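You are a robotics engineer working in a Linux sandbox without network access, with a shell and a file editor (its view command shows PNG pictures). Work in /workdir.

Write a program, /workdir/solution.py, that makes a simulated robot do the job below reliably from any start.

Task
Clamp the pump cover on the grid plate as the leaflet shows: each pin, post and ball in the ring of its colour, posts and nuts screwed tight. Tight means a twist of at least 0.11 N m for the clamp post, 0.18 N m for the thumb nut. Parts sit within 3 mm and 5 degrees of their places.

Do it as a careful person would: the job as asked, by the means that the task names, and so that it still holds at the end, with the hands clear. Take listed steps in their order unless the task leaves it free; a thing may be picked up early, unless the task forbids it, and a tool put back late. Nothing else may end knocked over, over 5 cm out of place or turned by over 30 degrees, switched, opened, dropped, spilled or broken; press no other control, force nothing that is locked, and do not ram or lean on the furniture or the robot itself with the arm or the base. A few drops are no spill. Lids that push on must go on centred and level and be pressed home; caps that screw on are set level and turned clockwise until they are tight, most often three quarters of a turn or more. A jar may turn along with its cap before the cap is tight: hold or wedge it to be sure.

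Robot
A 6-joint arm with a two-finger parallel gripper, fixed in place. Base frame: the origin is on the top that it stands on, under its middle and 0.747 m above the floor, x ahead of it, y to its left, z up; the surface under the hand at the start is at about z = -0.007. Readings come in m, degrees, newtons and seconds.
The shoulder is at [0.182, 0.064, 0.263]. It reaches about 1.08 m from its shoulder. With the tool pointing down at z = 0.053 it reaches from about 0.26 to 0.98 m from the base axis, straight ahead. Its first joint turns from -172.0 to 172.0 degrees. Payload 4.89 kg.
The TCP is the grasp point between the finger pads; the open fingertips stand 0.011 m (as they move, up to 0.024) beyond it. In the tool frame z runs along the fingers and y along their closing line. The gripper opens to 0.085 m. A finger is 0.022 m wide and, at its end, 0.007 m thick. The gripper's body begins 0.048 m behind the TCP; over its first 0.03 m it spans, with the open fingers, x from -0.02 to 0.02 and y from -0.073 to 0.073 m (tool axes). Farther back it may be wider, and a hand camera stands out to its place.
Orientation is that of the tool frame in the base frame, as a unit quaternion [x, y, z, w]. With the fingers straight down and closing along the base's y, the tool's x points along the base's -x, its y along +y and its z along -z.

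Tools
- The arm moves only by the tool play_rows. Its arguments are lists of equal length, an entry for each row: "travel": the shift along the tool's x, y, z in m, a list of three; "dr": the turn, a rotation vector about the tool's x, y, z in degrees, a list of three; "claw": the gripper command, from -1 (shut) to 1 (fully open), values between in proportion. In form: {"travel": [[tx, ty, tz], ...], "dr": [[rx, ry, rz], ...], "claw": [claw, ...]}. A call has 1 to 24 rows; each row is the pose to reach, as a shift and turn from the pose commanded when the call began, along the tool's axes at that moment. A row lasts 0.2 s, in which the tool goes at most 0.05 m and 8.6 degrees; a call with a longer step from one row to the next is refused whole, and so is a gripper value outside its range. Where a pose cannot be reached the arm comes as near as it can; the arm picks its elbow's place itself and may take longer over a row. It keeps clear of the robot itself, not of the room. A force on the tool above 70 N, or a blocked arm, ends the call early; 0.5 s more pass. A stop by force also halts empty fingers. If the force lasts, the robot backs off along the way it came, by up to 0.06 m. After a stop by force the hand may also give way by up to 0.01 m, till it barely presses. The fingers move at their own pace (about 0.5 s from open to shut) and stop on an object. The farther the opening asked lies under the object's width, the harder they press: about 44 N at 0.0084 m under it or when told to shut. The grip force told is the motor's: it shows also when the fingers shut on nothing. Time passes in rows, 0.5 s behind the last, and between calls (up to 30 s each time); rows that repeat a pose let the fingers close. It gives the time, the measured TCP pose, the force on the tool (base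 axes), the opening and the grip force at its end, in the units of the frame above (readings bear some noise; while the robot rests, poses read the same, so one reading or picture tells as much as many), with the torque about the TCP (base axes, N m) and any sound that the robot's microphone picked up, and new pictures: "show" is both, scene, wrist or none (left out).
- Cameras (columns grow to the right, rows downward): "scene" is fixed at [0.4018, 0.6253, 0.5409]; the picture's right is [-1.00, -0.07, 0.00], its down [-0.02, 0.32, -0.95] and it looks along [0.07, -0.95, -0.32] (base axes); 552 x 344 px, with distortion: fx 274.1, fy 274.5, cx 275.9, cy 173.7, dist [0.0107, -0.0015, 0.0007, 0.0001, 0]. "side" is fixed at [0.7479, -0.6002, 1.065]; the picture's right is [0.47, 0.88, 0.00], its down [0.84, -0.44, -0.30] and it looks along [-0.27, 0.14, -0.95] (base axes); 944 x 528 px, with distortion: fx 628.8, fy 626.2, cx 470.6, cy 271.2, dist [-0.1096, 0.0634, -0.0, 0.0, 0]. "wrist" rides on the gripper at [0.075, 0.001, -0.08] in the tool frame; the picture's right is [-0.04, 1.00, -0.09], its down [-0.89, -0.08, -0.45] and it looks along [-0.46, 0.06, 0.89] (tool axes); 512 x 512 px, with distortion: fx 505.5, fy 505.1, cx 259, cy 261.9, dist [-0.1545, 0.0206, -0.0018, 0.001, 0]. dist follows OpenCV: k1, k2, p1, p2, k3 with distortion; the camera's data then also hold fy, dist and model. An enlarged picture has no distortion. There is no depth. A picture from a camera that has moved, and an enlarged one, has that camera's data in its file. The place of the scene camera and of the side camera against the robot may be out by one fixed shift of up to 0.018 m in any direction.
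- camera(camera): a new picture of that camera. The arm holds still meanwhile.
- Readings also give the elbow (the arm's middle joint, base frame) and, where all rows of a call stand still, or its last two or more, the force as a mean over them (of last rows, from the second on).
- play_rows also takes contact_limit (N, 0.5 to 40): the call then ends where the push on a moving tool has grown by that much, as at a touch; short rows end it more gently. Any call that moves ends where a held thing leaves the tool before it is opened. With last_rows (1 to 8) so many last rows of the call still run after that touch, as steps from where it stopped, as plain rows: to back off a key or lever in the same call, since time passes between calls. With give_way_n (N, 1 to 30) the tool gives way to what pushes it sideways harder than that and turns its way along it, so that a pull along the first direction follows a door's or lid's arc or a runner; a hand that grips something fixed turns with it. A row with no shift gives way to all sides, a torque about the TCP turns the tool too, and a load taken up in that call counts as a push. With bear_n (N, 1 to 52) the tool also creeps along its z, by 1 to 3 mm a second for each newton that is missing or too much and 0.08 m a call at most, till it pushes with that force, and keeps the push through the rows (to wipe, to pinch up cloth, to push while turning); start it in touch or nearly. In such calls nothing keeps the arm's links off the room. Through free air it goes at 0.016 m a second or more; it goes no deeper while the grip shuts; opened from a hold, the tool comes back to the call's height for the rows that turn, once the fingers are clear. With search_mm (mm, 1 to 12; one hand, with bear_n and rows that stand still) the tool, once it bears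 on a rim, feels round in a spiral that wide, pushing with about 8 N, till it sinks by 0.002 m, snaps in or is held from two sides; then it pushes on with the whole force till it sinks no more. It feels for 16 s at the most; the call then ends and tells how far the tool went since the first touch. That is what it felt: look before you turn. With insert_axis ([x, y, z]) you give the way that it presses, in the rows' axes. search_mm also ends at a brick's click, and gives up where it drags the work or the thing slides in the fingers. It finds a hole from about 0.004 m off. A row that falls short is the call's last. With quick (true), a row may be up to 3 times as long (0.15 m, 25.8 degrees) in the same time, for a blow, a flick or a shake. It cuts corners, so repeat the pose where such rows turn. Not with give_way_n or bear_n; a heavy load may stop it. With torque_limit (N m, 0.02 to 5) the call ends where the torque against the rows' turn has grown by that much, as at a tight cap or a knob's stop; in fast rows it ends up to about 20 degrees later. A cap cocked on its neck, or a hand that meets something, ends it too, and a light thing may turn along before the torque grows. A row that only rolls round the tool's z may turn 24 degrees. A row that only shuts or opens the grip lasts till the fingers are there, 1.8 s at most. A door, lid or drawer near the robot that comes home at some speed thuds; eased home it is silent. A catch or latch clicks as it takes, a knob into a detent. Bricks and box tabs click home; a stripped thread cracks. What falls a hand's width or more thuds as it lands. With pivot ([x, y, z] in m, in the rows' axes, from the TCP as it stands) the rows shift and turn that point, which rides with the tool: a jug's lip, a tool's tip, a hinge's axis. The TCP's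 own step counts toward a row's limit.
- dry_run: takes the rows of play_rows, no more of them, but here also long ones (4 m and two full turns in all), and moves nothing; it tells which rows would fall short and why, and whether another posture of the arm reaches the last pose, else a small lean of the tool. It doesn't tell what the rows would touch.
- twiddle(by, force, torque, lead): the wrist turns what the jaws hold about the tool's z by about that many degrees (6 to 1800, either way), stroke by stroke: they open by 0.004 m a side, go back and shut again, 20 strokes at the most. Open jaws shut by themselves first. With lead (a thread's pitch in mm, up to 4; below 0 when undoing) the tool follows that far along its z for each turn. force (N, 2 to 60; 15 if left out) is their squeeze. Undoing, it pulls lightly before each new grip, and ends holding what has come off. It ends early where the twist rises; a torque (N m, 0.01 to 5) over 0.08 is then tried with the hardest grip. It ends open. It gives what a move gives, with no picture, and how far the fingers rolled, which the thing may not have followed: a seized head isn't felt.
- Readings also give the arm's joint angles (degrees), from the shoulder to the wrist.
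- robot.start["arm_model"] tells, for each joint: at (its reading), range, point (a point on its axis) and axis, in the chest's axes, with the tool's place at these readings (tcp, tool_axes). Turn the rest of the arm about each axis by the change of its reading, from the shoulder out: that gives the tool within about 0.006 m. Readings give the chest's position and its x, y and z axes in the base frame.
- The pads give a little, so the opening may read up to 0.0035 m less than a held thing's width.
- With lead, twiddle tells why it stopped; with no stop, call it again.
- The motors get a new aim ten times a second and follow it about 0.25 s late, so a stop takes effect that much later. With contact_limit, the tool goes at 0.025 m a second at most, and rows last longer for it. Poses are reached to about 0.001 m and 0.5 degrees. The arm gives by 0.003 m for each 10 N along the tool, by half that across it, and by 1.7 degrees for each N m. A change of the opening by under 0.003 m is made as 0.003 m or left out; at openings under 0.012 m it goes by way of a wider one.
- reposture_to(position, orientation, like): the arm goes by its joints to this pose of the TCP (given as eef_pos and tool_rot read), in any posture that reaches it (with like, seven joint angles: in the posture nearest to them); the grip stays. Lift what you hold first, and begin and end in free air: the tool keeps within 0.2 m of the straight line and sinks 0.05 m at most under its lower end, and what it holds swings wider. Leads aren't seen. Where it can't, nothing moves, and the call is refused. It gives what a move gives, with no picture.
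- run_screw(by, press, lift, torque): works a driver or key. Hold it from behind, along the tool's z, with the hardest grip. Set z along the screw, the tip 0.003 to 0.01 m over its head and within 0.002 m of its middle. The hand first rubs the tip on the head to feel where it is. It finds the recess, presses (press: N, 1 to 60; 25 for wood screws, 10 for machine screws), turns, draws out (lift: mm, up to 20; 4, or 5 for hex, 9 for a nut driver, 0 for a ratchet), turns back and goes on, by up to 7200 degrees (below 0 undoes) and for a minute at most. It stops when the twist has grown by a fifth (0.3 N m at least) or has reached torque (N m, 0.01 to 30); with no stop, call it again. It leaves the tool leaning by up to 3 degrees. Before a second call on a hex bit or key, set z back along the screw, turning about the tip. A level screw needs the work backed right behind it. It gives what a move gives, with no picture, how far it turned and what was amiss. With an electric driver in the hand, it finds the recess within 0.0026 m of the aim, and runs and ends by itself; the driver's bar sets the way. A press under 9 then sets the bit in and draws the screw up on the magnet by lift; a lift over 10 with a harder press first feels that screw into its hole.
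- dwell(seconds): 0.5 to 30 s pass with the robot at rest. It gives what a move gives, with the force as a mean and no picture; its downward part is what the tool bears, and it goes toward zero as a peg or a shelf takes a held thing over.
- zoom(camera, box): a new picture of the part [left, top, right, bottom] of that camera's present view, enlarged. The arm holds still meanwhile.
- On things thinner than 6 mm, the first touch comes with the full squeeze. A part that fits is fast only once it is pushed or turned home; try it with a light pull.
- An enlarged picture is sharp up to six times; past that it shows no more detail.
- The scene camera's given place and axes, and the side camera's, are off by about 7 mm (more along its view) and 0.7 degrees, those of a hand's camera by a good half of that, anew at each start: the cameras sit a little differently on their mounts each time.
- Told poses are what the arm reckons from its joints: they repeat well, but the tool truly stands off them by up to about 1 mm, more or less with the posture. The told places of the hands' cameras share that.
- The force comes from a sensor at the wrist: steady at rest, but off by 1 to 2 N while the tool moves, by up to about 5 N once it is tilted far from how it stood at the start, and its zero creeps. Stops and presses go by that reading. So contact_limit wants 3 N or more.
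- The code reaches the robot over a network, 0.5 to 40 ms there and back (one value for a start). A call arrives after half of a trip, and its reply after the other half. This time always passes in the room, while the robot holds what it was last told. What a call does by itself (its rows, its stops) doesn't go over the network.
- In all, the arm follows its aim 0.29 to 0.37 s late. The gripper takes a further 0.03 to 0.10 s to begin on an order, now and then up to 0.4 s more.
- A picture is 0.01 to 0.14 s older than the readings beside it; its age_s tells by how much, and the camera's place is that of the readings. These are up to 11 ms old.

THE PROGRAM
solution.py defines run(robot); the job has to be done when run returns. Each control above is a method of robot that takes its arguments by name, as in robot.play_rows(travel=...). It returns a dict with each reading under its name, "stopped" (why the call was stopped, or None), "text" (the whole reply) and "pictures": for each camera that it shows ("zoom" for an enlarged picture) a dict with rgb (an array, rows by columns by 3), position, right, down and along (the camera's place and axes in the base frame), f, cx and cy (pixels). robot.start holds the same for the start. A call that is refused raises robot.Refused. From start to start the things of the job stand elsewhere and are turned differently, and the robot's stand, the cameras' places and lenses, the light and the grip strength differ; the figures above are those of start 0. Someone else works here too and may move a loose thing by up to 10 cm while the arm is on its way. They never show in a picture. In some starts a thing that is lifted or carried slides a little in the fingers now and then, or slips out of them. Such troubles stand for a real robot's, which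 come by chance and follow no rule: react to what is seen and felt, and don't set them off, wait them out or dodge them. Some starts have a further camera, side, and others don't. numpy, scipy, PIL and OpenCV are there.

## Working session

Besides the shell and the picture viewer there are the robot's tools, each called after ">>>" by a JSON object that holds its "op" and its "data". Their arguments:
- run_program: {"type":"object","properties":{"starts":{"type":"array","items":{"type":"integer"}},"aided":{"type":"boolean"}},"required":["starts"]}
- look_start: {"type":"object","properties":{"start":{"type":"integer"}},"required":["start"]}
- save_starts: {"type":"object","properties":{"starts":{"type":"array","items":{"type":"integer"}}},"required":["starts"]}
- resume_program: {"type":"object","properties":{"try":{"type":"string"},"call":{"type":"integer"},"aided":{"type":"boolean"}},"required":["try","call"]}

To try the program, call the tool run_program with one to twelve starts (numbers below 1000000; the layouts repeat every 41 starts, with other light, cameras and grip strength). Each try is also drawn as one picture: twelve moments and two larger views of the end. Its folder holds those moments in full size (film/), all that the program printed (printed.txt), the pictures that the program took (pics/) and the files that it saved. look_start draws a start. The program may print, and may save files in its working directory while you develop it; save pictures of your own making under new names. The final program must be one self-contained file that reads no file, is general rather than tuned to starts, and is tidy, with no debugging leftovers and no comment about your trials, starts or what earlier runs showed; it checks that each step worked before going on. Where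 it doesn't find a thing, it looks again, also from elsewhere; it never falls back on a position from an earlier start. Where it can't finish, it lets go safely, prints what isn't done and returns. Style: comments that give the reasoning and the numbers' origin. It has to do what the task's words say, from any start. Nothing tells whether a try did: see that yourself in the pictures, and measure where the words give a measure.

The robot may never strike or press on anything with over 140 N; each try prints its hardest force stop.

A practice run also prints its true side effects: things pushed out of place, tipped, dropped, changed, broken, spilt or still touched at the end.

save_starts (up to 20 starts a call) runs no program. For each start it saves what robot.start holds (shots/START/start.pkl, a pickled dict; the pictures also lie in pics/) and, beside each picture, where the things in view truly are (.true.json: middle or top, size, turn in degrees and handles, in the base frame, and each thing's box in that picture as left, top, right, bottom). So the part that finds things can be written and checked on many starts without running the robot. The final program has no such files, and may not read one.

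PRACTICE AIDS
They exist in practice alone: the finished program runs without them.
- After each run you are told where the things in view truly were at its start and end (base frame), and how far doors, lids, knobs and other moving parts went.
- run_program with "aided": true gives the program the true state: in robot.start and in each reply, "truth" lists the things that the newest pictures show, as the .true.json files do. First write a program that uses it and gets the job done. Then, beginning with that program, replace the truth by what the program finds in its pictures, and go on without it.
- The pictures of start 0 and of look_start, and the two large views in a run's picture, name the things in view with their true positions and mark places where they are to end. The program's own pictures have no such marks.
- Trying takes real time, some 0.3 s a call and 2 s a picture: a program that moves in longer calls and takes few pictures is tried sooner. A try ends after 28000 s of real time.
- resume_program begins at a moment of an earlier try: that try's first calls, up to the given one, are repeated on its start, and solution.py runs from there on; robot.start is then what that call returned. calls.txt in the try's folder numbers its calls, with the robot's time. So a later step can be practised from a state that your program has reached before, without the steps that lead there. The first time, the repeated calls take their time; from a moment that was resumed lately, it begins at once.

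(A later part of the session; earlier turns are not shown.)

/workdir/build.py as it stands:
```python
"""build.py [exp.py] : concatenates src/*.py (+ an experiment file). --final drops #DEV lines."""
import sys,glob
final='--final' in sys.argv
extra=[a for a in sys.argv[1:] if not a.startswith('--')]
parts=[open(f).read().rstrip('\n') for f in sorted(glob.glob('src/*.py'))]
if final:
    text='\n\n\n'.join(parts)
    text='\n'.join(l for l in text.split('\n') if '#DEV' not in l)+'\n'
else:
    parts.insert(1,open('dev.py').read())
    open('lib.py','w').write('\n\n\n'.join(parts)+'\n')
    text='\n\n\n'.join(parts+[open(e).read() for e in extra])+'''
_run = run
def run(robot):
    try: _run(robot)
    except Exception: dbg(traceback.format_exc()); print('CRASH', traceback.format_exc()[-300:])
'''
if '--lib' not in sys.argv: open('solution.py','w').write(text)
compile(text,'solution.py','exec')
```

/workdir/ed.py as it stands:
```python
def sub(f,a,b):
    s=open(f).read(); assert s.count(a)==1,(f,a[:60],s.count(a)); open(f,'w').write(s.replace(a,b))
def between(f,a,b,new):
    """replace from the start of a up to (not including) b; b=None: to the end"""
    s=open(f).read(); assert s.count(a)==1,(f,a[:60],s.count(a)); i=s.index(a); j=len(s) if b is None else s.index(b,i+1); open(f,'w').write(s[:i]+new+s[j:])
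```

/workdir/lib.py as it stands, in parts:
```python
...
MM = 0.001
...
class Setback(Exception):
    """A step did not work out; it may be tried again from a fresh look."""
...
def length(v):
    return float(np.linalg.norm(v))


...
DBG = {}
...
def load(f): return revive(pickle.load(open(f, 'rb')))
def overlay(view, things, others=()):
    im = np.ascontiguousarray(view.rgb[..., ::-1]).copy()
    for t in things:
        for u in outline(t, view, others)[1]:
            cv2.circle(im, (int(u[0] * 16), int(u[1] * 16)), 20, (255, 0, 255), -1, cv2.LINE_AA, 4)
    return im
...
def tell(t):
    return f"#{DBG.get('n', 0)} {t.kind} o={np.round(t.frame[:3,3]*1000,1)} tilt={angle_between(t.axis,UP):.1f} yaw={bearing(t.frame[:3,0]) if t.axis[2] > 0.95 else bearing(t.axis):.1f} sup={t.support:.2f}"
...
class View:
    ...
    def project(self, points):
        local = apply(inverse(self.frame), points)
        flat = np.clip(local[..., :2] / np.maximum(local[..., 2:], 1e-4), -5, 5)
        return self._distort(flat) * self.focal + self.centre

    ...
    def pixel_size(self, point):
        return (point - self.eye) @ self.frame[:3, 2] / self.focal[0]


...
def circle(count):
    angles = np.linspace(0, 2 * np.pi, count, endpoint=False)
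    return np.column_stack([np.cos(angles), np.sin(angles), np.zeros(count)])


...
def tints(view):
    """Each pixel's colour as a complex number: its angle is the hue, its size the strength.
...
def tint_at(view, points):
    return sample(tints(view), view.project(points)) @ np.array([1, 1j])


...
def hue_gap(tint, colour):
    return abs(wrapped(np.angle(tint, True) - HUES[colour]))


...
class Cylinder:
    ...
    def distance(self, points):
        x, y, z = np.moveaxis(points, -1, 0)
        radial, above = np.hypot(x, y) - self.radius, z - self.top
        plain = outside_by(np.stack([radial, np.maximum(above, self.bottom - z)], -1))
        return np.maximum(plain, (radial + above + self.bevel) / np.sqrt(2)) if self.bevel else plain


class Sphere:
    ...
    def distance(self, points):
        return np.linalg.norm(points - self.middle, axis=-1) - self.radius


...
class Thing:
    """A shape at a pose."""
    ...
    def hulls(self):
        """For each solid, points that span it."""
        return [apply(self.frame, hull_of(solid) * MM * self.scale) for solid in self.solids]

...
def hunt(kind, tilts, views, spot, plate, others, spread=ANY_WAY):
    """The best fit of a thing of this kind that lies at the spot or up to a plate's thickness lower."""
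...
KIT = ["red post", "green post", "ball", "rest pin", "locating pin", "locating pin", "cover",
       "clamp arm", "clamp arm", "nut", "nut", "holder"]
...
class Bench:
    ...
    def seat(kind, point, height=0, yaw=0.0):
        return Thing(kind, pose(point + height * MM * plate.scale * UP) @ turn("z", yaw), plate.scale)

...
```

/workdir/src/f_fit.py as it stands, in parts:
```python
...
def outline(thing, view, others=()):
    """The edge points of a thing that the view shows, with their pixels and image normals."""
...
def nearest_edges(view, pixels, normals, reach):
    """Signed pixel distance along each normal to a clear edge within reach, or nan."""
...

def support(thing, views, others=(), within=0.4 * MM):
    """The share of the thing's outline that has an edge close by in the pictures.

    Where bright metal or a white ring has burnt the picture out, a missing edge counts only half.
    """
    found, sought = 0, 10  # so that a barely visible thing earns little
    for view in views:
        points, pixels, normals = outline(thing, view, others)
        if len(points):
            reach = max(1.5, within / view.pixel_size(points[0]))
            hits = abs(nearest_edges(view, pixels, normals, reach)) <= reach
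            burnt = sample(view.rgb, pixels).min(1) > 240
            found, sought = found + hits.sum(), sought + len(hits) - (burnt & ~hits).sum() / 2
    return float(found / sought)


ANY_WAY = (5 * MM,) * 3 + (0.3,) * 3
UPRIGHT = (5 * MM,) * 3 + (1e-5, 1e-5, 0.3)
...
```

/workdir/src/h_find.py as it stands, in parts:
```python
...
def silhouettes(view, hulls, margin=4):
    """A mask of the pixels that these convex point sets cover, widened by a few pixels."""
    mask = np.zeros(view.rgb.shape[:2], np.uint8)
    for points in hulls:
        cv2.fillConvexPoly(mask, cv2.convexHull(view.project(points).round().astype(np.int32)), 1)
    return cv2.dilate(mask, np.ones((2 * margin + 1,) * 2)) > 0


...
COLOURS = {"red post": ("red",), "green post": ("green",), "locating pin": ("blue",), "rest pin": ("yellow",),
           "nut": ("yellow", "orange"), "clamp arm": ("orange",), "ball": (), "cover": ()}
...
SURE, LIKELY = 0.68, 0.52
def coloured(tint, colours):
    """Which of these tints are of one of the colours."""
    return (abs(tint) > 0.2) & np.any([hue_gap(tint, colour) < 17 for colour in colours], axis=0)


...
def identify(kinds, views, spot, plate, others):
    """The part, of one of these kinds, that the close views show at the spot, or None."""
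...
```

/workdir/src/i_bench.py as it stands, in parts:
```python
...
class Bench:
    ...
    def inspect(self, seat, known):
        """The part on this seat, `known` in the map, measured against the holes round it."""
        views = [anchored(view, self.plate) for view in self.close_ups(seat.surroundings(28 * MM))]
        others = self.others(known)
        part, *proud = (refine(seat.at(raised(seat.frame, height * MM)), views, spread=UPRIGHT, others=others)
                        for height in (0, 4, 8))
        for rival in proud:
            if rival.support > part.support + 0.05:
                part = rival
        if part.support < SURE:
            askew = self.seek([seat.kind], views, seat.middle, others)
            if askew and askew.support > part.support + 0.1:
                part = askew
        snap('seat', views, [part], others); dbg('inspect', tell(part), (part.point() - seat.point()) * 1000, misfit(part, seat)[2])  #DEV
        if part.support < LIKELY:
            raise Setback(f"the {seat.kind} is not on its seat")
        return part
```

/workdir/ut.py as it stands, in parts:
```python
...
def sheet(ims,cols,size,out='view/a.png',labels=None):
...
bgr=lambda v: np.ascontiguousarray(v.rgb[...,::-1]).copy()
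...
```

```bash
cd /workdir && grep -n "===\|clamp arm o" runs/035_start25/log.txt | cut -c1-200; ls runs/035_start25/spot*.pkl | sed 's/.*spot//' | sort -n | head -14 | tr '\n' ' '; cat src/h_find.py; cat ut.py
```

```text
15:spot [ 0.8146 -0.0736  0.0041] #0 clamp arm o=[812.7 -68.9  -9.6] tilt=0.2 yaw=119.7 sup=0.86 [('clamp arm', 0.86)]
103:=== green post attempt 0 at 1124s, real 711s
212:=== red post attempt 0 at 2220s, real 1309s
264:spot [ 0.9439 -0.1413  0.0041] #10 clamp arm o=[ 942.4 -139.4   -8.8] tilt=0.4 yaw=123.4 sup=0.80 [('clamp arm', 0.8)]
265:=== ball attempt 0 at 2733s, real 1567s
284:=== rest pin attempt 0 at 2781s, real 1594s
303:=== locating pin attempt 0 at 2827s, real 1621s
322:=== locating pin attempt 0 at 2879s, real 1650s
341:=== cover attempt 0 at 2921s, real 1675s
356:=== clamp arm attempt 0 at 2964s, real 1702s
357:measured #31 clamp arm o=[812.9 -68.8  -9.3] tilt=0.2 yaw=119.6 sup=0.97 [0.2872 0.0861 0.2202]
358:fetch #31 clamp arm o=[812.9 -68.8  -9.3] tilt=0.0 yaw=119.6 sup=0.00 gap 0.012 tilt 8.537736462515939e-07 cost 3.6000006506049096
359: hover #32 clamp arm o=[813.3 -68.7  -9.3] tilt=0.0 yaw=119.8 sup=0.93 [ 0.2812  0.0324 -0.    ]
370:inspect #34 clamp arm o=[ 654.6 -179.1   38.3] tilt=0.0 yaw=-168.8 sup=0.82 [0.4981 0.2124 0.9366] 0.7958800700174322
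371:=== clamp arm attempt 0 at 3007s, real 1725s
372:measured #35 clamp arm o=[ 943.  -138.8   -9.5] tilt=0.5 yaw=123.4 sup=0.86 [ 0.6683  0.6168 -0.6074]
373:fetch #35 clamp arm o=[ 943.1 -138.8   -9.4] tilt=0.0 yaw=123.4 sup=0.00 gap 0.012 tilt 5.4668187275950014e-06 cost 3.6000097933202553
374: hover #36 clamp arm o=[ 943.4 -138.6   -9.4] tilt=0.0 yaw=123.5 sup=0.94 [ 0.2714  0.1547 -0.    ]
385:inspect #38 clamp arm o=[ 480.4 -210.7   38.1] tilt=0.0 yaw=11.5 sup=0.72 [-0.4256  0.3244  0.7527] 1.120850983256389
386:=== nut attempt 0 at 3051s, real 1749s
398:=== nut attempt 1 at 3120s, real 1783s
423:=== nut attempt 0 at 3359s, real 2028s
450:inspect #53 clamp arm o=[ 654.7 -178.8   37.8] tilt=0.0 yaw=-168.5 sup=0.90 [0.6174 0.4246 0.4918] 1.0742973804584324
451:inspect #54 clamp arm o=[ 480.  -211.3   38. ] tilt=0.0 yaw=11.2 sup=0.89 [-0.8532 -0.206   0.6704] 0.8078038517160451
145.pkl 156.pkl 170.pkl 196.pkl 203.pkl 213.pkl 222.pkl 233.pkl 242.pkl 251.pkl 263.pkl 279.pkl 288.pkl 296.pkl # ------------------------------------------------------------ finding things

def stereo_points(views):
    """Points of printed matter, from features matched between neighbouring views."""
    sift, matcher = cv2.SIFT_create(contrastThreshold=0.02), cv2.BFMatcher()
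    features = [(view, *sift.detectAndCompute(cv2.cvtColor(view.rgb, cv2.COLOR_RGB2GRAY), None))
                for view in views]
    clouds = [np.zeros((0, 3))]
    for (a, keys_a, codes_a), (b, keys_b, codes_b) in zip(features, features[1:]):
        if min(len(keys_a), len(keys_b)) < 2:
            continue
        pixels = np.reshape([(keys_a[best.queryIdx].pt, keys_b[best.trainIdx].pt)
                             for best, second in matcher.knnMatch(codes_a, codes_b, 2)
                             if best.distance < 0.8 * second.distance], (-1, 2, 2))
        rays = np.stack([a.rays(pixels[:, 0]), b.rays(pixels[:, 1])], 1)
        points = meeting_point(np.array([a.eye, b.eye]), rays)
        clouds.append(points[np.linalg.norm(a.project(points) - pixels[:, 0], axis=1) < 2.0])
    return np.vstack(clouds)


# The leaflet on its stand: the ends of its top edge (the one nearer the base first), the way
# down its face, and a fence round it.
Sheet = collections.namedtuple("Sheet", "near far down fence")
BORDER = 15 * MM  # allowed for blank paper round the print


def find_sheet(views, table, likely):
    """The leaning sheet among the points that `likely` picks, or None."""
    points = stereo_points(views)
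    points = points[likely(points) & (points[:, 2] > table + 14 * MM) & (points[:, 2] < HIGH)]
    if len(points) < 40:
        return None
    sheet = points[:0]
    for a, b, c in np.random.default_rng(0).choice(points, (400, 3)):
        normal = unit(np.cross(b - a, c - a))
        near = points[abs((points - a) @ normal) < 4 * MM]
        if length(normal) > 0.5 and abs(normal[2]) < 0.8 and len(near) > len(sheet):
            sheet = near
    sheet = sheet[(cdist(sheet, sheet) < 0.03).sum(1) >= 4]  # lone points are mismatches
    if len(sheet) < 35:
        return None
    normal = np.linalg.svd(sheet - sheet.mean(0), full_matrices=False)[2][2]
    normal *= np.sign(normal @ (views[0].eye - sheet[0]))
    face = frame_along(sheet.mean(0), normal)  # its x runs down the sheet
    local = apply(inverse(face), sheet)
    foot = (table - face[2, 3]) / face[2, 0]
    corners = apply(face, [(x, y, 0) for x in (local[:, 0].min() - BORDER, foot)
                           for y in (local[:, 1].min() - BORDER, local[:, 1].max() + BORDER)])
    behind = corners - 0.3 * heading(bearing(normal))  # the stand and the bench's back rail
    planes = fence(np.vstack([corners, behind]), bearing(normal), max(0, 90 - angle_between(normal, UP)), 3 * MM)
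    DBG['leaf'] = sheet, corners; dbg('sheet', len(sheet), corners[:2].round(3).tolist(), normal)  #DEV
    return Sheet(*sorted(corners[:2], key=length), face[:3, 0], planes)


def leaflet_fence(views, plate, side):
    """A fence round the leaflet if it stands on this side (+1 or -1) of the plate, or None."""
    def beside_plate(points):
        x, y, _ = apply(inverse(plate.frame), points).T
        return (abs(x) < 0.6) & (side * y > 0.1) & (side * y < 0.6)

    sheet = find_sheet(views, plate.table, beside_plate)
    return sheet.fence if sheet else None


def silhouettes(view, hulls, margin=4):
    """A mask of the pixels that these convex point sets cover, widened by a few pixels."""
    mask = np.zeros(view.rgb.shape[:2], np.uint8)
    for points in hulls:
        cv2.fillConvexPoly(mask, cv2.convexHull(view.project(points).round().astype(np.int32)), 1)
    return cv2.dilate(mask, np.ones((2 * margin + 1,) * 2)) > 0


def unexplained_slopes(view, plate, things):
    """The picture's gradients, less those of the plate's markings and of the known things."""
    rings = plate.around_holes(RING_RADIUS)[sum(plate.rings.values(), [])]
    known = silhouettes(view, [*rings, *(hull for thing in things for hull in thing.hulls)])
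    # Between the holes the plate is plain; its lettered border and its lugs at least have no colour.
    field = silhouettes(view, [plate.around_holes(3 * MM).reshape(-1, 3)], 0)
    grey = silhouettes(view, plate.body.hulls) & ~field | silhouettes(view, plate.around_holes(HOLE_RADIUS))
    image = np.dstack([log_image(view.rgb, 1.2).mean(2), cv2.GaussianBlur(tints(view), (0, 0), 1.0)])
    novel = ~np.dstack([known | grey, known, known])
    return [slope * novel for slope in np.gradient(image, axis=(1, 0))]


class Survey:
    """Overlapping pictures of the table, to find the spots where something not yet known lies."""

    CELL = 5 * MM

    def __init__(self, views, plate, screens):
        self.views, self.plate = views, plate
        x, y = np.meshgrid(np.arange(-0.62, 0.62, self.CELL), np.arange(-0.38, 0.38, self.CELL))
        self.ground = apply(plate.frame, np.dstack([x, y, 0 * x]))
        self.pixels = [view.project(self.ground) for view in views]
        self.shown = []
        for view, pixels in zip(views, self.pixels):
            hidden = behind_fingers(view, self.ground, 2 * MM)
            for screen in screens:
                hidden |= behind_fence(screen, self.ground, view.eye)
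            self.shown.append(view.holds(pixels) & ~ndimage.binary_dilation(hidden, iterations=2))

    def stir(self, things):
        """From 0 to 1, how much unexplained detail the views agree on; straight edges don't count."""
        votes = []
        for view, pixels in zip(self.views, self.pixels):
            dx, dy = unexplained_slopes(view, self.plate, things)
            xx, xy, yy = (cv2.GaussianBlur((a * b).sum(2), (0, 0), 6) for a, b in ((dx, dx), (dx, dy), (dy, dy)))
            weaker = (xx + yy) / 2 - np.hypot((xx - yy) / 2, xy)
            weaker = cv2.dilate(np.maximum(weaker - 2 * np.median(weaker), 0), np.ones((7, 7)))
            votes.append(sample(weaker / (weaker + 0.02 ** 2), pixels))
        stir = (np.array(votes) * self.shown).sum(0) / np.maximum(np.sum(self.shown, 0), 1.5)
        return cv2.GaussianBlur(stir, (0, 0), 1.5)

    def best_views(self, point):
        """The two views that show this point from nearest."""
        cell = np.unravel_index(np.linalg.norm(self.ground - point, axis=2).argmin(), self.ground.shape[:2])
        showing = [view for view, shown in zip(self.views, self.shown) if shown[cell]]
        return sorted(showing, key=lambda view: length(view.project(point) - view.centre * (1, 0.8)))[:2]

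    def spots(self, things):
        """The places worth a closer look, the likeliest first."""
        stir = self.stir(things)
        peaks = (stir == ndimage.maximum_filter(stir, 5)) & (stir > 0.12)
        return self.ground[peaks][np.argsort(-stir[peaks])]


class EdgeChart:
    """A view's edges, sorted by direction and laid out on the level plane through a point."""

    DIRECTIONS = 12

    def __init__(self, view, middle, cell, half, known):
        self.view, self.middle, self.cell, self.half = view, middle, cell, half
        x, y = np.meshgrid(*[np.arange(-half, half + 1) * cell] * 2)
        pixels = view.project(middle + np.dstack([x, y, 0 * x]))
        image = sample(blended(view, max(1.0, 0.6 * cell / view.pixel_size(middle))), pixels)
        dx, dy = np.gradient(image, axis=(1, 0))
        xx, xy, yy = (dx * dx).sum(2), (dx * dy).sum(2), (dy * dy).sum(2)
        shown = view.holds(pixels)
        noise = 12 * np.median((xx + yy)[shown]) if shown.any() else 1.0
        shown &= sample(np.uint8(silhouettes(view, [hull for thing in known for hull in thing.hulls])), pixels) == 0
        self.layers = []
        for c, s, _ in circle(2 * self.DIRECTIONS)[:self.DIRECTIONS]:
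            share = ((c * c * xx + 2 * c * s * xy + s * s * yy) / (xx + yy + 1e-9)) ** 5
            layer = (shown * share * (xx + yy) / (xx + yy + noise)).astype(np.float32)
            self.layers.append(cv2.GaussianBlur(cv2.dilate(layer, np.ones((3, 3))), (0, 0), 1.0))

    def cells(self, points):
        flat = self.view.eye + (points - self.view.eye) * (
            (self.middle[2] - self.view.eye[2]) / (points[..., 2:] - self.view.eye[2]))
        return (flat - self.middle)[..., :2] / self.cell

    def matches(self, thing, reach):
        """How well the thing's outline meets the edges, for each shift of up to `reach` cells."""
        points, tangents = (a[::2] for a in thing.edges(self.view.eye))
        shown = ~thing.hides(points, self.view.eye)
        places = self.cells(points[shown])
        along = self.cells((points + 0.1 * MM * tangents)[shown]) - places
        layers = (np.arctan2(along[:, 0], -along[:, 1]) / np.pi * self.DIRECTIONS).round().astype(int)
        corners = np.clip(places.round().astype(int) + self.half - reach, 0, 2 * (self.half - reach))
        side = 2 * reach + 1
        return sum(self.layers[k % self.DIRECTIONS][y:y + side, x:x + side]
                   for k, (x, y) in zip(layers, corners)) / len(places)


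def attitudes(kind, tilts):
    """The ways a thing may be turned, with its axis at these angles from upright."""
    if kind in ROUND:
        return [turn("z", yaw) @ turn("y", tilt) for tilt in tilts
                for yaw in np.linspace(0, 360, 1 + int(47 * np.sin(np.radians(tilt))), endpoint=False)]
    # A flat thing lies on a face, or is propped up a little by something low.
    tips = [rest for rest in RESTS[kind] if round(angle_between(rest[:3, 2], UP)) in tilts]
    tips += [turn(axis, sign * 18) for axis in "xy" for sign in (-1, 1) if 15 in tilts]
    return [turn("z", yaw) @ tip for tip in tips for yaw in range(0, 360, 6)]


def hunt(kind, tilts, views, spot, plate, others, spread=ANY_WAY):
    """The best fit of a thing of this kind that lies at the spot or up to a plate's thickness lower."""
    model = Thing(kind, np.eye(4), plate.scale)
    radius = np.linalg.norm(model.skeleton - model.middle, axis=1).max()
    cell = max(0.6 * MM, radius / 50)
    reach = int((radius + 15 * MM) / cell)
    known = [thing for thing in others if thing.kind not in ("plate", "holder")]
    charts = [EdgeChart(view, spot, cell, reach + int(1.3 * radius / cell), known) for view in views]
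    play = 1 + 2 * int(0.004 * length(views[-1].eye - spot) / cell)
    guesses = []
    for attitude in attitudes(kind, tilts):
        thing = model.at(attitude).resting(spot, spot[2] - 15 * MM)
        matches = [chart.matches(thing, reach) for chart in charts]
        # Told poses are up to a quarter of a degree off, so the views need not agree exactly.
        matches[1:] = [0.15 * match + 0.85 * ndimage.maximum_filter(match, play) for match in matches[1:]]
        trials = []
        for height in np.arange(0, 21 * MM, 4 * cell):
            total = sum(np.roll(match, -chart.cells(spot + height * UP).round().astype(int), (1, 0))
                        for chart, match in zip(charts, matches))
            y, x = np.array(np.unravel_index(total.argmax(), total.shape)) - reach
            trials.append((total.max(), moved(thing.frame, (x * cell, y * cell, height))))
        guesses.append(max(trials, key=lambda trial: trial[0]))
    distinct = []
    for _, frame in sorted(guesses, key=lambda guess: -guess[0]):
        if len(distinct) < 3 and all(cdist(model.at(frame).skeleton[::3], model.at(other).skeleton).min(1).max()
                                     > 0.2 * radius for other in distinct):
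            distinct.append(frame)
            DBG.setdefault('guess', []).append(round(float(_) / len(views), 2))  #DEV
    fits = [refine(model.at(frame), views, 4 * cell, spread, others=others) for frame in distinct]
    DBG['fits'] = fits  #DEV
    return max(fits, key=lambda fit: fit.support)


COLOURS = {"red post": ("red",), "green post": ("green",), "locating pin": ("blue",), "rest pin": ("yellow",),
           "nut": ("yellow", "orange"), "clamp arm": ("orange",), "ball": (), "cover": ()}
# Outline support: a right fit gets 0.65 to 0.97, a wrong one up to 0.5 and bare table 0.15.
SURE, LIKELY = 0.68, 0.52


def coloured(tint, colours):
    """Which of these tints are of one of the colours."""
    return (abs(tint) > 0.2) & np.any([hue_gap(tint, colour) < 17 for colour in colours], axis=0)


def plausible(thing, views, others):
    """Whether a fit has its kind's colour and lies clear of the other things."""
    if any((other.distance(thing.skeleton) < -2.5 * MM).mean() > 0.3 for other in others):
        return False
    tint = np.vstack([tints(view)[silhouettes(view, thing.hulls[:1], 0)] for view in views]) @ np.array([1, 1j])
    strong = (abs(tint) > 0.2).sum()
    if not COLOURS[thing.kind]:
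        return strong < 0.3 * len(tint)
    return coloured(tint, COLOURS[thing.kind]).sum() > max(0.5 * strong, 0.08 * len(tint))  # brass glares white


def identify(kinds, views, spot, plate, others):
    """The part, of one of these kinds, that the close views show at the spot, or None."""
    disc = spot + (circle(24) * np.linspace(2, 26, 13)[:, None, None] * MM).reshape(-1, 3)
    tint = np.concatenate([tint_at(view, disc) for view in views])
    gaudy = [kind for kind in kinds if COLOURS[kind] and coloured(tint, COLOURS[kind]).mean() > 0.01]
    plain = [kind for kind in kinds if not COLOURS[kind]]
    fits = []
    for leaning, group in itertools.product((False, True), (gaudy, plain)):
        for kind in group:
            tilts = [tilt for tilt in range(0, 181, 15) if bool(tilt % 90) == leaning]
            fit = hunt(kind, tilts, views, spot, plate, others)
            fits += [fit] if plausible(fit, views, others) else []
        best = max(fits, key=lambda fit: fit.support, default=None)
        if best and best.support > SURE:
            break
    DBG['all'] = [(f.kind, round(f.support, 2)) for f in fits]  #DEV
    return best if best and best.support > LIKELY else None
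from lib import *
DBG['echo']=1
def sheet(ims,cols,size,out='view/a.png',labels=None):
    rows=(len(ims)+cols-1)//cols; S=np.zeros((rows*size,cols*size,3),np.uint8)
    for i,im in enumerate(ims):
        k=size/max(im.shape[:2]); im=cv2.resize(im,None,fx=k,fy=k,interpolation=cv2.INTER_AREA)[:size,:size]
        if im.ndim==2: im=np.dstack([im]*3)
        im=np.ascontiguousarray(im)
        if labels:
            cv2.putText(im,str(labels[i]),(2,12),0,0.42,(0,0,0),3); cv2.putText(im,str(labels[i]),(2,12),0,0.42,(0,255,255),1)
        S[i//cols*size:i//cols*size+im.shape[0],i%cols*size:i%cols*size+im.shape[1]]=im
    cv2.imwrite(out,S)
bgr=lambda v: np.ascontiguousarray(v.rgb[...,::-1]).copy()
import glob,re
FILES={int(re.search(r'start(\d+)',f).group(1)):f for f in sorted(glob.glob('runs/*/data.pkl')) if '016_start51' not in f}
def topview(b,extra=(),k=900,span=None):
    """map of a bench: x up, y left"""
    pl=b.plate; im=np.full((620,1100,3),235,np.uint8)
    def P(p):
        q=apply(inverse(pl.frame),p); return np.column_stack([550+q[:,0]*k,330-q[:,1]*k]).round().astype(np.int32)
    col={'red post':(0,0,220),'green post':(0,160,0),'locating pin':(220,60,0),'rest pin':(0,210,230),'ball':(120,120,120),'nut':(30,140,170),'clamp arm':(0,120,255),'cover':(170,170,170),'plate':(60,60,60),'holder':(255,255,255)}
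    x,y=np.meshgrid((np.arange(1100)-550)/k,(330-np.arange(620))/k); G=apply(pl.frame,np.dstack([x,y,0*x]))
    for f in b.screens: im[(G@f[:,:3].T-f[:,3]).max(-1)<0]=(200,200,170)
    for t in b.others():
        for h in t.hulls: cv2.fillConvexPoly(im,cv2.convexHull(P(h)),col[t.kind]); cv2.polylines(im,[cv2.convexHull(P(h))],True,(0,0,0))
    cv2.circle(im,tuple(P(np.zeros((1,3)))[0].tolist()),8,(255,0,255),-1)
    for e in extra:
        for p in P(e): cv2.circle(im,tuple(p.tolist()),1,(255,0,255),-1)
    return im
```

```bash
cd /workdir && export OMP_NUM_THREADS=1 OPENBLAS_NUM_THREADS=1 && cat > t9.py <<'E'
from ut import *
ims=[];lab=[]
for f in sorted(glob.glob('runs/035_start25/spot*.pkl'),key=lambda f:int(re.search(r'spot(\d+)',f)[1])):
    d=load(f)
    if length(d['spot'][:2]-np.array([.932,-.121]))<.04:
        for v in d['views']:
            im=bgr(v); u=v.project(d['spot']).astype(int); cv2.circle(im,tuple(u.tolist()),4,(255,0,255),1)
            ims.append(im); t=tint_at(v,np.array([[.932,-.121,0.0],[.925,-.11,0]])); lab.append(f[-12:]+f" {abs(t[0]):.2f} {np.angle(t[0],deg=True):.0f}")
        print(f,lab[-2:])
sheet(ims[:20],5,240,labels=lab)
E
python3 t9.py; grep -n "HUES\|def hue_gap" -A6 src/d_plate.py | head -40
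```

```text
runs/035_start25/spot170.pkl ['/spot170.pkl 0.29 56', '/spot170.pkl 0.24 59']
runs/035_start25/spot263.pkl ['/spot263.pkl 0.30 55', '/spot263.pkl 0.26 50']
runs/035_start25/spot570.pkl ['/spot570.pkl 0.32 53', '/spot570.pkl 0.30 55']
runs/035_start25/spot581.pkl ['/spot581.pkl 0.27 57', '/spot581.pkl 0.31 56']
runs/035_start25/spot869.pkl ['/spot869.pkl 0.28 57', '/spot869.pkl 0.22 62']
runs/035_start25/spot878.pkl ['/spot878.pkl 0.24 64', '/spot878.pkl 0.29 56']
runs/035_start25/spot1356.pkl ['spot1356.pkl 0.25 60', 'spot1356.pkl 0.34 49']
runs/035_start25/spot1365.pkl ['spot1365.pkl 0.23 61', 'spot1365.pkl 0.31 55']
runs/035_start25/spot1668.pkl ['spot1668.pkl 0.30 56', 'spot1668.pkl 0.30 56']
runs/035_start25/spot1676.pkl ['spot1676.pkl 0.28 57', 'spot1676.pkl 0.36 56']
runs/035_start25/spot1919.pkl ['spot1919.pkl 0.29 55', 'spot1919.pkl 0.21 62']
runs/035_start25/spot1927.pkl ['spot1927.pkl 0.22 64', 'spot1927.pkl 0.30 56']
runs/035_start25/spot2446.pkl ['spot2446.pkl 0.25 59', 'spot2446.pkl 0.31 56']
runs/035_start25/spot2455.pkl ['spot2455.pkl 0.23 62', 'spot2455.pkl 0.32 55']
runs/035_start25/spot2732.pkl ['spot2732.pkl 0.37 43', 'spot2732.pkl 0.31 55']
140:HUES = {"red": 3, "orange": 32, "yellow": 54, "green": 131, "blue": 211}
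141-
142-
143:def hue_gap(tint, colour):
144:    return abs(wrapped(np.angle(tint, True) - HUES[colour]))
145-
146-
147-RINGS = {"red": 1, "green": 1, "yellow": 1, "blue": 2, "white": 1}
148-
149-
150-def read_rings(view, plate):
--
158:        merit = np.median(abs(tint) * (hue_gap(tint, colour) < 25) if colour in HUES else brighter / 3, axis=1)
159-        merit[sum(rings.values(), [])] = 0
160-        rings[colour] = np.argsort(-merit)[:count].tolist()
161-        if merit[rings[colour]].min() < 0.07:
162-            return None
163-    return rings
```

View /workdir/view/a.png

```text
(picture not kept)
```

```bash
cd /workdir && export OMP_NUM_THREADS=1 OPENBLAS_NUM_THREADS=1 && python3 - <<'E'
from ed import *
between('src/f_fit.py','def support(','ANY_WAY =','''def support(thing, views, others=(), within=0.4 * MM):
    """The share of the thing's outline that has an edge close by in the pictures."""
    hits = [np.zeros(10, bool)]  # so that a barely visible thing earns little
    for view in views:
        points, pixels, normals = outline(thing, view, others)
        if len(points):
            reach = max(1.5, within / view.pixel_size(points[0]))
            hits.append(abs(nearest_edges(view, pixels, normals, reach)) <= reach)
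    return float(np.concatenate(hits).mean())


''')
sub('src/i_bench.py','''        if part.support < LIKELY:
            raise Setback(f"the {seat.kind} is not on its seat")''','''        # The ball's bright collar can burn out against its white ring; its head is a third of the outline.
        if part.support < (0.38 if seat.kind == "ball" else LIKELY):
            raise Setback(f"the {seat.kind} is not on its seat")''')
between('src/h_find.py','def coloured(','def identify(','''def coloured(tint, colours, tolerance=35):
    """Which of these tints are of one of the colours; a bright face can burn out to the next hue."""
    return (abs(tint) > 0.2) & np.any([hue_gap(tint, colour) < tolerance for colour in colours], axis=0)


def plausible(thing, views, others):
    """Whether a fit lies clear of the other things and has its kind's colour, strictly so if it is a poor one."""
    if any((other.distance(thing.skeleton) < -2.5 * MM).mean() > 0.3 for other in others):
        return False
    tint = np.vstack([tints(view)[silhouettes(view, thing.hulls[:1], 0)] for view in views]) @ np.array([1, 1j])
    strong = (abs(tint) > 0.2).sum()
    if not COLOURS[thing.kind]:
        return strong < 0.3 * len(tint)
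    matching = coloured(tint, COLOURS[thing.kind], 35 if thing.support > SURE else 17).sum()
    return matching > max(0.5 * strong, 0.08 * len(tint))  # brass glares white


''')
E
python3 build.py
echo hover; grep -h "^ hover" runs/02[6-9]_*/log.txt runs/03*/log.txt | sed 's/.*#[0-9]* \(.*\) o=.*sup=\([0-9.]*\).*/\2 \1/' | sort -n | head -12 | tr '\n' ';'
echo; echo hand; grep -H "^ in hand" runs/02[6-9]_*/log.txt runs/03*/log.txt | awk '{printf "%.2f %s\n",$NF,$1}' | sort -n | head -12 | tr '\n' ';'
echo; echo measured; grep -H "^measured" runs/02[6-9]_*/log.txt runs/03*/log.txt | sed 's/runs.\(.*\).log.*#[0-9]* \(.*\) o=.*sup=\([0-9.]*\).*/\3 \2 \1/' | sort -n | head -12 | tr '\n' ';'
echo; echo spot; grep -H "^spot.*sup" runs/02[6-9]_*/log.txt runs/03*/log.txt | grep -v holder| sed 's/runs.\(.*\).log.*#[0-9]* \(.*\) o=.*sup=\([0-9.]*\).*/\3 \2 \1/' | sort -n | head -24 | tr '\n' ';'
echo; for d in runs/03[015]_*; do echo -n "$d $(grep -c '^spot.*None \[' $d/log.txt); "; done
```

```text
hover
0.00 green post;0.00 nut;0.00 nut;0.00 red post;0.00 rest pin;0.01 red post;0.01 rest pin;0.02 red post;0.09 red post;0.11 ball;0.53 red post;0.59 red post;
hand
0.31 runs/028_start45/log.txt:;0.35 runs/028_start43/log.txt:;0.42 runs/028_start46/log.txt:;0.52 runs/035_start66/log.txt:;0.54 runs/029_start59/log.txt:;0.55 runs/030_start13/log.txt:;0.56 runs/031_start25/log.txt:;0.58 runs/029_start53/log.txt:;0.59 runs/030_start55/log.txt:;0.59 runs/031_start23/log.txt:;0.59 runs/035_start27/log.txt:;0.60 runs/030_start50/log.txt:;
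measured
0.71 nut 030_start60;0.71 red post 028_start44;0.72 red post 030_start60;0.72 red post 031_start26;0.73 nut 030_start48;0.73 red post 030_start13;0.73 red post 030_start55;0.74 ball 031_start48;0.74 green post 030_start60;0.74 nut 030_start13;0.74 nut 030_start48;0.75 green post 029_start51;
spot
0.54 red post 028_start43;0.56 red post 030_start60;0.57 red post 028_start43;0.61 red post 029_start53;0.62 locating pin 029_start84;0.63 red post 031_start28;0.64 ball 035_start22;0.64 red post 029_start50;0.64 red post 029_start51;0.65 ball 030_start55;0.65 nut 029_start53;0.66 red post 028_start47;0.66 red post 029_start84;0.66 red post 029_start93;0.67 ball 031_start48;0.67 green post 031_start25;0.67 green post 031_start28;0.67 red post 029_start56;0.67 red post 031_start48;0.67 red post 035_start82;0.68 ball 030_start48;0.68 clamp arm 030_start48;0.68 green post 029_start51;0.68 green post 029_start84;
runs/030_start13 0; runs/030_start48 0; runs/030_start50 0; runs/030_start55 1; runs/030_start60 0; runs/030_start82 0; runs/031_start20 0; runs/031_start21 0; runs/031_start22 3; runs/031_start23 0; runs/031_start24 0; runs/031_start25 168; runs/031_start26 0; runs/031_start27 0; runs/031_start28 0; runs/031_start48 0; runs/035_start22 9; runs/035_start25 189; runs/035_start27 0; runs/035_start51 0; runs/035_start65 0; runs/035_start66 0; runs/035_start68 0; runs/035_start82 0; 
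```

```bash
cd /workdir && export OMP_NUM_THREADS=1 OPENBLAS_NUM_THREADS=1 && cat > t9.py <<'E'
from ut import *
import sys
for run in sys.argv[1:]:
    key=lambda f:int(re.search(r'(\d+)\.pkl',f)[1])
    plate=load(sorted(glob.glob(f'runs/{run}/survey*.pkl'),key=key)[0])['plate']
    logs=[l for l in open(f'runs/{run}/log.txt') if l.startswith('spot') and 'holder o' not in l]
    for f,l in list(zip(sorted(glob.glob(f'runs/{run}/spot*.pkl'),key=key),logs))[:13]:
        d=load(f); t=time.time()
        r=identify(sorted(set(KIT)-{'holder'}),d['views'],d['spot'],plate,[plate.body])
        print(run,f[-11:],l.split(']')[1][:18],'->',r and r.kind,DBG['all'],round(time.time()-t),flush=True)
E
(timeout 550 python3 t9.py 035_start25 035_start27 > /tmp/a.txt 2>&1 &) ; timeout 550 python3 t9.py 035_start22 035_start65 > /tmp/b.txt 2>&1; sleep 15; cat /tmp/a.txt /tmp/b.txt | cut -c1-220
```

```text
035_start25 spot145.pkl  #0 nut o=[ 723.2  -> nut [('nut', 0.73), ('rest pin', 0.31)] 2
035_start25 spot156.pkl  #0 nut o=[ 546.8  -> nut [('nut', 0.73), ('rest pin', 0.31)] 2
035_start25 spot170.pkl  None [('rest pin' -> clamp arm [('clamp arm', 0.78), ('nut', 0.33), ('rest pin', 0.47)] 2
035_start25 spot196.pkl  #0 red post o=[ 3 -> red post [('red post', 0.73)] 2
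035_start25 spot203.pkl  #0 rest pin o=[ 4 -> rest pin [('nut', 0.24), ('rest pin', 0.8)] 1
035_start25 spot213.pkl  #0 cover o=[ 782. -> cover [('ball', 0.36), ('cover', 0.9)] 2
035_start25 spot222.pkl  #0 clamp arm o=[8 -> clamp arm [('clamp arm', 0.86), ('nut', 0.39), ('rest pin', 0.32)] 2
035_start25 spot233.pkl  #0 locating pin o -> locating pin [('locating pin', 0.82)] 0
035_start25 spot242.pkl  #0 locating pin o -> locating pin [('locating pin', 0.84)] 1
035_start25 spot251.pkl  #0 green post o=[ -> green post [('green post', 0.73)] 0
035_start25 spot263.pkl  None [ -> clamp arm [('clamp arm', 0.86), ('nut', 0.31), ('rest pin', 0.51)] 2
035_start25 spot279.pkl  #0 ball o=[ 243.5 -> ball [('ball', 0.86), ('cover', 0.13)] 2
035_start25 spot288.pkl  None [ -> None [('nut', 0.19), ('rest pin', 0.21), ('rest pin', 0.19), ('ball', 0.16)] 11
035_start27 spot139.pkl  #0 nut o=[ 803.7  -> nut [('clamp arm', 0.17), ('nut', 0.79), ('rest pin', 0.27)] 2
035_start27 spot148.pkl  #0 nut o=[ 788.   -> nut [('clamp arm', 0.16), ('nut', 0.79), ('rest pin', 0.3)] 2
035_start27 spot158.pkl  #0 clamp arm o=[  -> clamp arm [('clamp arm', 0.93), ('nut', 0.24), ('rest pin', 0.25)] 2
035_start27 spot170.pkl  #0 red post o=[ 4 -> red post [('red post', 0.68)] 2
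035_start27 spot181.pkl  #0 clamp arm o=[8 -> clamp arm [('clamp arm', 0.95), ('nut', 0.29), ('rest pin', 0.3)] 2
035_start27 spot192.pkl  #0 cover o=[ 718. -> cover [('ball', 0.34), ('cover', 0.87)] 2
035_start27 spot203.pkl  #0 rest pin o=[ 3 -> rest pin [('nut', 0.34), ('rest pin', 0.87)] 1
035_start27 spot211.pkl  #0 green post o=[ -> green post [('green post', 0.77)] 1
035_start27 spot219.pkl  #0 locating pin o -> locating pin [('locating pin', 0.8)] 0
035_start27 spot227.pkl  #0 ball o=[ 536.5 -> ball [('ball', 0.88), ('cover', 0.26)] 2
035_start27 spot236.pkl  #0 locating pin o -> locating pin [('locating pin', 0.82)] 0
035_start22 spot123.pkl  #0 nut o=[ 984.6  -> nut [('clamp arm', 0.19), ('nut', 0.75), ('rest pin', 0.28)] 2
035_start22 spot132.pkl  #0 nut o=[919.4 - -> nut [('clamp arm', 0.17), ('nut', 0.73), ('rest pin', 0.23)] 2
035_start22 spot141.pkl  #0 clamp arm o=[  -> clamp arm [('clamp arm', 0.96), ('nut', 0.43)] 2
035_start22 spot152.pkl  None [('cover', 0 -> clamp arm [('clamp arm', 0.96)] 2
035_start22 spot175.pkl  #0 red post o=[ 5 -> red post [('red post', 0.7)] 1
035_start22 spot185.pkl  #0 green post o=[ -> green post [('green post', 0.76)] 1
035_start22 spot194.pkl  #0 rest pin o=[ 5 -> rest pin [('nut', 0.28), ('rest pin', 0.91)] 1
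035_start22 spot202.pkl  #0 locating pin o -> locating pin [('locating pin', 0.77)] 1
035_start22 spot209.pkl  #0 locating pin o -> locating pin [('locating pin', 0.78)] 1
035_start22 spot218.pkl  #0 cover o=[ 819. -> cover [('ball', 0.24), ('cover', 0.79)] 2
035_start22 spot227.pkl  #0 ball o=[ 452.2 -> rest pin [('rest pin', 0.58), ('ball', 0.61), ('rest pin', 0.63), ('ball', 0.43), ('cover', 0.18)] 11
035_start22 spot237.pkl  None [ -> clamp arm [('clamp arm', 0.91), ('nut', 0.37), ('rest pin', 0.31)] 2
035_start22 spot251.pkl  None [ -> None [('nut', 0.21), ('rest pin', 0.2), ('rest pin', 0.18), ('cover', 0.19)] 11
035_start65 spot126.pkl  #0 nut o=[ 540.2  -> nut [('nut', 0.76), ('rest pin', 0.3)] 2
035_start65 spot135.pkl  #0 red post o=[ 5 -> red post [('clamp arm', 0.65), ('red post', 0.75)] 2
035_start65 spot144.pkl  #0 nut o=[ 675.2  -> nut [('clamp arm', 0.17), ('nut', 0.83), ('rest pin', 0.33)] 2
035_start65 spot154.pkl  #0 clamp arm o=[  -> clamp arm [('clamp arm', 0.95), ('nut', 0.31)] 2
035_start65 spot162.pkl  #0 clamp arm o=[  -> red post [('clamp arm', 0.65), ('red post', 0.71)] 2
035_start65 spot173.pkl  #0 cover o=[ 732. -> cover [('ball', 0.3), ('cover', 0.84)] 2
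035_start65 spot183.pkl  #0 rest pin o=[ 1 -> rest pin [('nut', 0.32), ('rest pin', 0.93)] 1
035_start65 spot193.pkl  #0 locating pin o -> locating pin [('locating pin', 0.83)] 1
035_start65 spot200.pkl  #0 green post o=[ -> green post [('green post', 0.69)] 0
035_start65 spot210.pkl  #0 locating pin o -> locating pin [('locating pin', 0.79)] 0
035_start65 spot217.pkl  #0 ball o=[ 173.4 -> ball [('ball', 0.88), ('cover', 0.19)] 2
```

```bash
cd /workdir && export OMP_NUM_THREADS=1 OPENBLAS_NUM_THREADS=1 && grep -n "^spot\|SETBACK\|===" runs/035_start22/log.txt | cut -c1-200 | head -44; cat > t10.py <<'E'
from ut import *
key=lambda f:int(re.search(r'(\d+)\.pkl',f)[1])
run='035_start22'
plate=load(sorted(glob.glob(f'runs/{run}/survey*.pkl'),key=key)[0])['plate']
ims=[]
d=load(f'runs/{run}/spot227.pkl')
for k in ('rest pin','ball'):
    f=hunt(k,[0,90,180],d['views'],d['spot'],plate,[plate.body])
    tint = np.vstack([tints(view)[silhouettes(view, f.hulls[:1], 0)] for view in d['views']]) @ np.array([1, 1j])
    print(tell(f),(abs(tint)>.2).mean(),np.percentile(abs(tint),[50,75,90]))
    ims+=[overlay(v,[f]) for v in d['views']]
ims+=[bgr(v) for v in d['views']]
sheet(ims,3,380)
E
python3 t10.py
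```

```text
5:spot [ 0.9825 -0.1522  0.0103] #0 nut o=[ 984.6 -153.1   -4.2] tilt=0.7 yaw=-0.0 sup=0.75 [('rest pin', 0.35), ('clamp arm', 0.2), ('nut', 0.75)]
6:spot [ 0.9216 -0.0835  0.0103] #0 nut o=[919.4 -83.9  -4.2] tilt=0.3 yaw=-0.0 sup=0.73 [('rest pin', 0.25), ('clamp arm', 0.18), ('nut', 0.73)]
7:spot [ 0.7378 -0.3226  0.0103] #0 clamp arm o=[ 697.4 -337.8   -4.5] tilt=0.9 yaw=-91.3 sup=0.96 [('clamp arm', 0.96)]
8:spot [ 0.7427 -0.3215  0.0103] None [('cover', 0.29), ('cover', 0.22)]
9:spot [ 0.5696 -0.4202  0.0103] #0 red post o=[ 567.  -420.1    7.3] tilt=91.1 yaw=12.5 sup=0.70 [('red post', 0.7)]
10:spot [ 0.5662 -0.1192  0.0103] #0 green post o=[ 567.4 -122.3    5.8] tilt=90.9 yaw=10.7 sup=0.76 [('green post', 0.76)]
11:spot [ 0.3624 -0.2654  0.0103] #0 holder o=[ 379.8 -286.6   -3.5] tilt=0.0 yaw=42.9 sup=0.00 [('green post', 0.76)]
12:spot [ 0.5163 -0.1964  0.0103] #0 rest pin o=[ 514.6 -194.5    6.8] tilt=0.2 yaw=0.0 sup=0.91 [('rest pin', 0.91)]
13:spot [ 0.7442 -0.091   0.0103] #0 locating pin o=[743.8 -90.7   6.1] tilt=0.5 yaw=0.0 sup=0.77 [('locating pin', 0.77)]
14:spot [ 0.5665 -0.0731  0.0103] #0 locating pin o=[567.2 -70.5   6.4] tilt=0.3 yaw=0.0 sup=0.78 [('locating pin', 0.78)]
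15:spot [ 0.8188 -0.2233  0.0103] #0 cover o=[ 819.8 -195.7   -4.9] tilt=0.2 yaw=-86.4 sup=0.82 [('ball', 0.3), ('cover', 0.82)]
16:spot [ 0.4562 -0.4395  0.0103] #0 ball o=[ 452.2 -432.9    7. ] tilt=0.3 yaw=0.0 sup=0.64 [('ball', 0.64), ('ball', 0.46)]
17:spot [ 0.7836 -0.2974  0.0103] None []
18:spot [ 0.099  -0.5625  0.0103] None []
19:spot [ 0.3122 -0.0562  0.0103] None []
20:spot [ 0.1159 -0.6407  0.0103] None []
21:spot [ 0.5497 -0.0665  0.0103] None []
22:spot [ 0.4009 -0.0883  0.0103] None []
23:spot [ 0.4324 -0.4242  0.0103] None []
24:spot [ 0.549  -0.4195  0.0103] None []
25:spot [ 0.7438 -0.3264  0.0103] #0 clamp arm o=[ 745.6 -323.2   -3.2] tilt=0.4 yaw=27.1 sup=0.96 [('clamp arm', 0.96)]
26:=== green post attempt 0 at 402s, real 305s
50:=== red post attempt 0 at 592s, real 416s
74:=== ball attempt 0 at 777s, real 526s
95:=== rest pin attempt 0 at 844s, real 566s
99:SETBACK the rest pin is no longer where it was
100:spot [ 0.45   -0.2209  0.0103] #16 rest pin o=[ 446.6 -223.3    4.3] tilt=90.0 yaw=22.6 sup=0.69 [('rest pin', 0.69)]
101:=== rest pin attempt 1 at 900s, real 601s
122:=== locating pin attempt 0 at 961s, real 638s
141:=== locating pin attempt 0 at 1026s, real 677s
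160:=== cover attempt 0 at 1077s, real 708s
175:=== clamp arm attempt 0 at 1117s, real 736s
203:=== clamp arm attempt 0 at 1195s, real 784s
218:=== nut attempt 0 at 1240s, real 813s
243:=== nut attempt 0 at 1477s, real 1031s
#0 rest pin o=[ 452.6 -432.8   25.8] tilt=0.7 yaw=-0.0 sup=0.58 0.09832469086557638 [0.0842 0.1241 0.1966]
#0 ball o=[ 452.2 -432.9    7. ] tilt=0.3 yaw=0.0 sup=0.61 0.03951401050788091 [0.0703 0.0994 0.1369]
```

View /workdir/view/a.png

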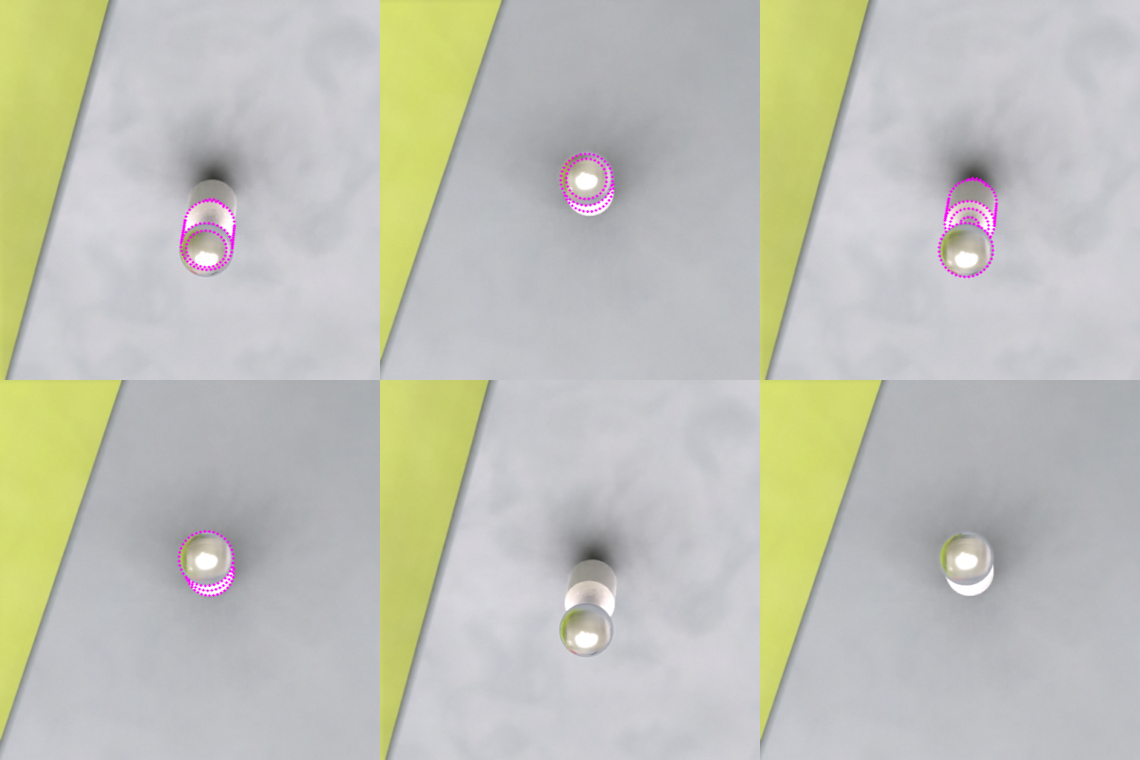

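```bash
cd /workdir && export OMP_NUM_THREADS=1 OPENBLAS_NUM_THREADS=1 && cat > t10.py <<'E'
from ut import *
R=collections.defaultdict(list)
for f in sorted(glob.glob('runs/03[015]_*/o*_measure.jpg')+glob.glob('runs/02[89]_*/o*_measure.jpg')+glob.glob('runs/03[15]_*/o*_seat.jpg')):
    p=re.sub(r'_[a-z]+\.jpg','.pkl',f)
    try: views,ts,_=load(p)
    except Exception as e: continue
    if not ts: continue
    t=Thing(*ts[0])
    tint = np.vstack([tints(view)[silhouettes(view, t.hulls[:1], 0)] for view in views]) @ np.array([1, 1j])
    R[t.kind].append((round(float(coloured(tint,COLOURS[t.kind]).mean() if COLOURS[t.kind] else -(abs(tint)>.2).mean()),2),f[5:].replace('start','')[:-4]))
for k,v in R.items(): print(k,len(v),sorted(v)[:6])
E
timeout 560 python3 t10.py
```

```text
green post 67 [(0.8, '035_65/o005_seat'), (0.81, '031_20/o005_seat'), (0.81, '031_24/o005_seat'), (0.81, '031_27/o005_seat'), (0.81, '031_48/o005_seat'), (0.81, '035_25/o005_seat')]
red post 84 [(0.82, '031_20/o010_seat'), (0.82, '031_24/o010_seat'), (0.82, '031_25/o014_seat'), (0.82, '031_27/o010_seat'), (0.82, '031_28/o012_seat'), (0.82, '035_25/o010_seat')]
ball 78 [(-0.08, '035_22/o014_seat'), (-0.06, '031_20/o011_measure'), (-0.05, '028_45/o020_measure'), (-0.05, '030_13/o020_measure'), (-0.05, '031_23/o054_seat'), (-0.04, '029_53/o014_measure')]
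rest pin 60 [(0.6, '035_22/o015_measure'), (0.74, '029_53/o018_measure'), (0.74, '031_27/o015_measure'), (0.75, '035_27/o015_measure'), (0.77, '031_27/o020_seat'), (0.77, '035_27/o018_seat')]
locating pin 112 [(0.7, '035_22/o025_measure'), (0.82, '029_56/o031_measure'), (0.82, '030_13/o032_measure'), (0.82, '030_50/o028_measure'), (0.82, '031_20/o019_measure'), (0.82, '031_24/o023_measure')]
cover 72 [(-0.15, '031_26/o053_seat'), (-0.15, '031_48/o052_seat'), (-0.14, '031_23/o055_seat'), (-0.14, '031_25/o054_seat'), (-0.14, '035_22/o055_seat'), (-0.14, '035_68/o050_seat')]
clamp arm 158 [(0.81, '035_22/o033_measure'), (0.9, '035_22/o040_measure'), (0.92, '031_22/o039_measure'), (0.94, '035_65/o034_seat'), (0.94, '035_66/o038_seat'), (0.95, '031_20/o034_seat')]
nut 129 [(0.38, '035_66/o043_seat'), (0.47, '035_66/o039_measure'), (0.53, '035_66/o048_seat'), (0.54, '028_42/o039_measure'), (0.57, '030_82/o001_measure'), (0.62, '028_47/o052_measure')]
```

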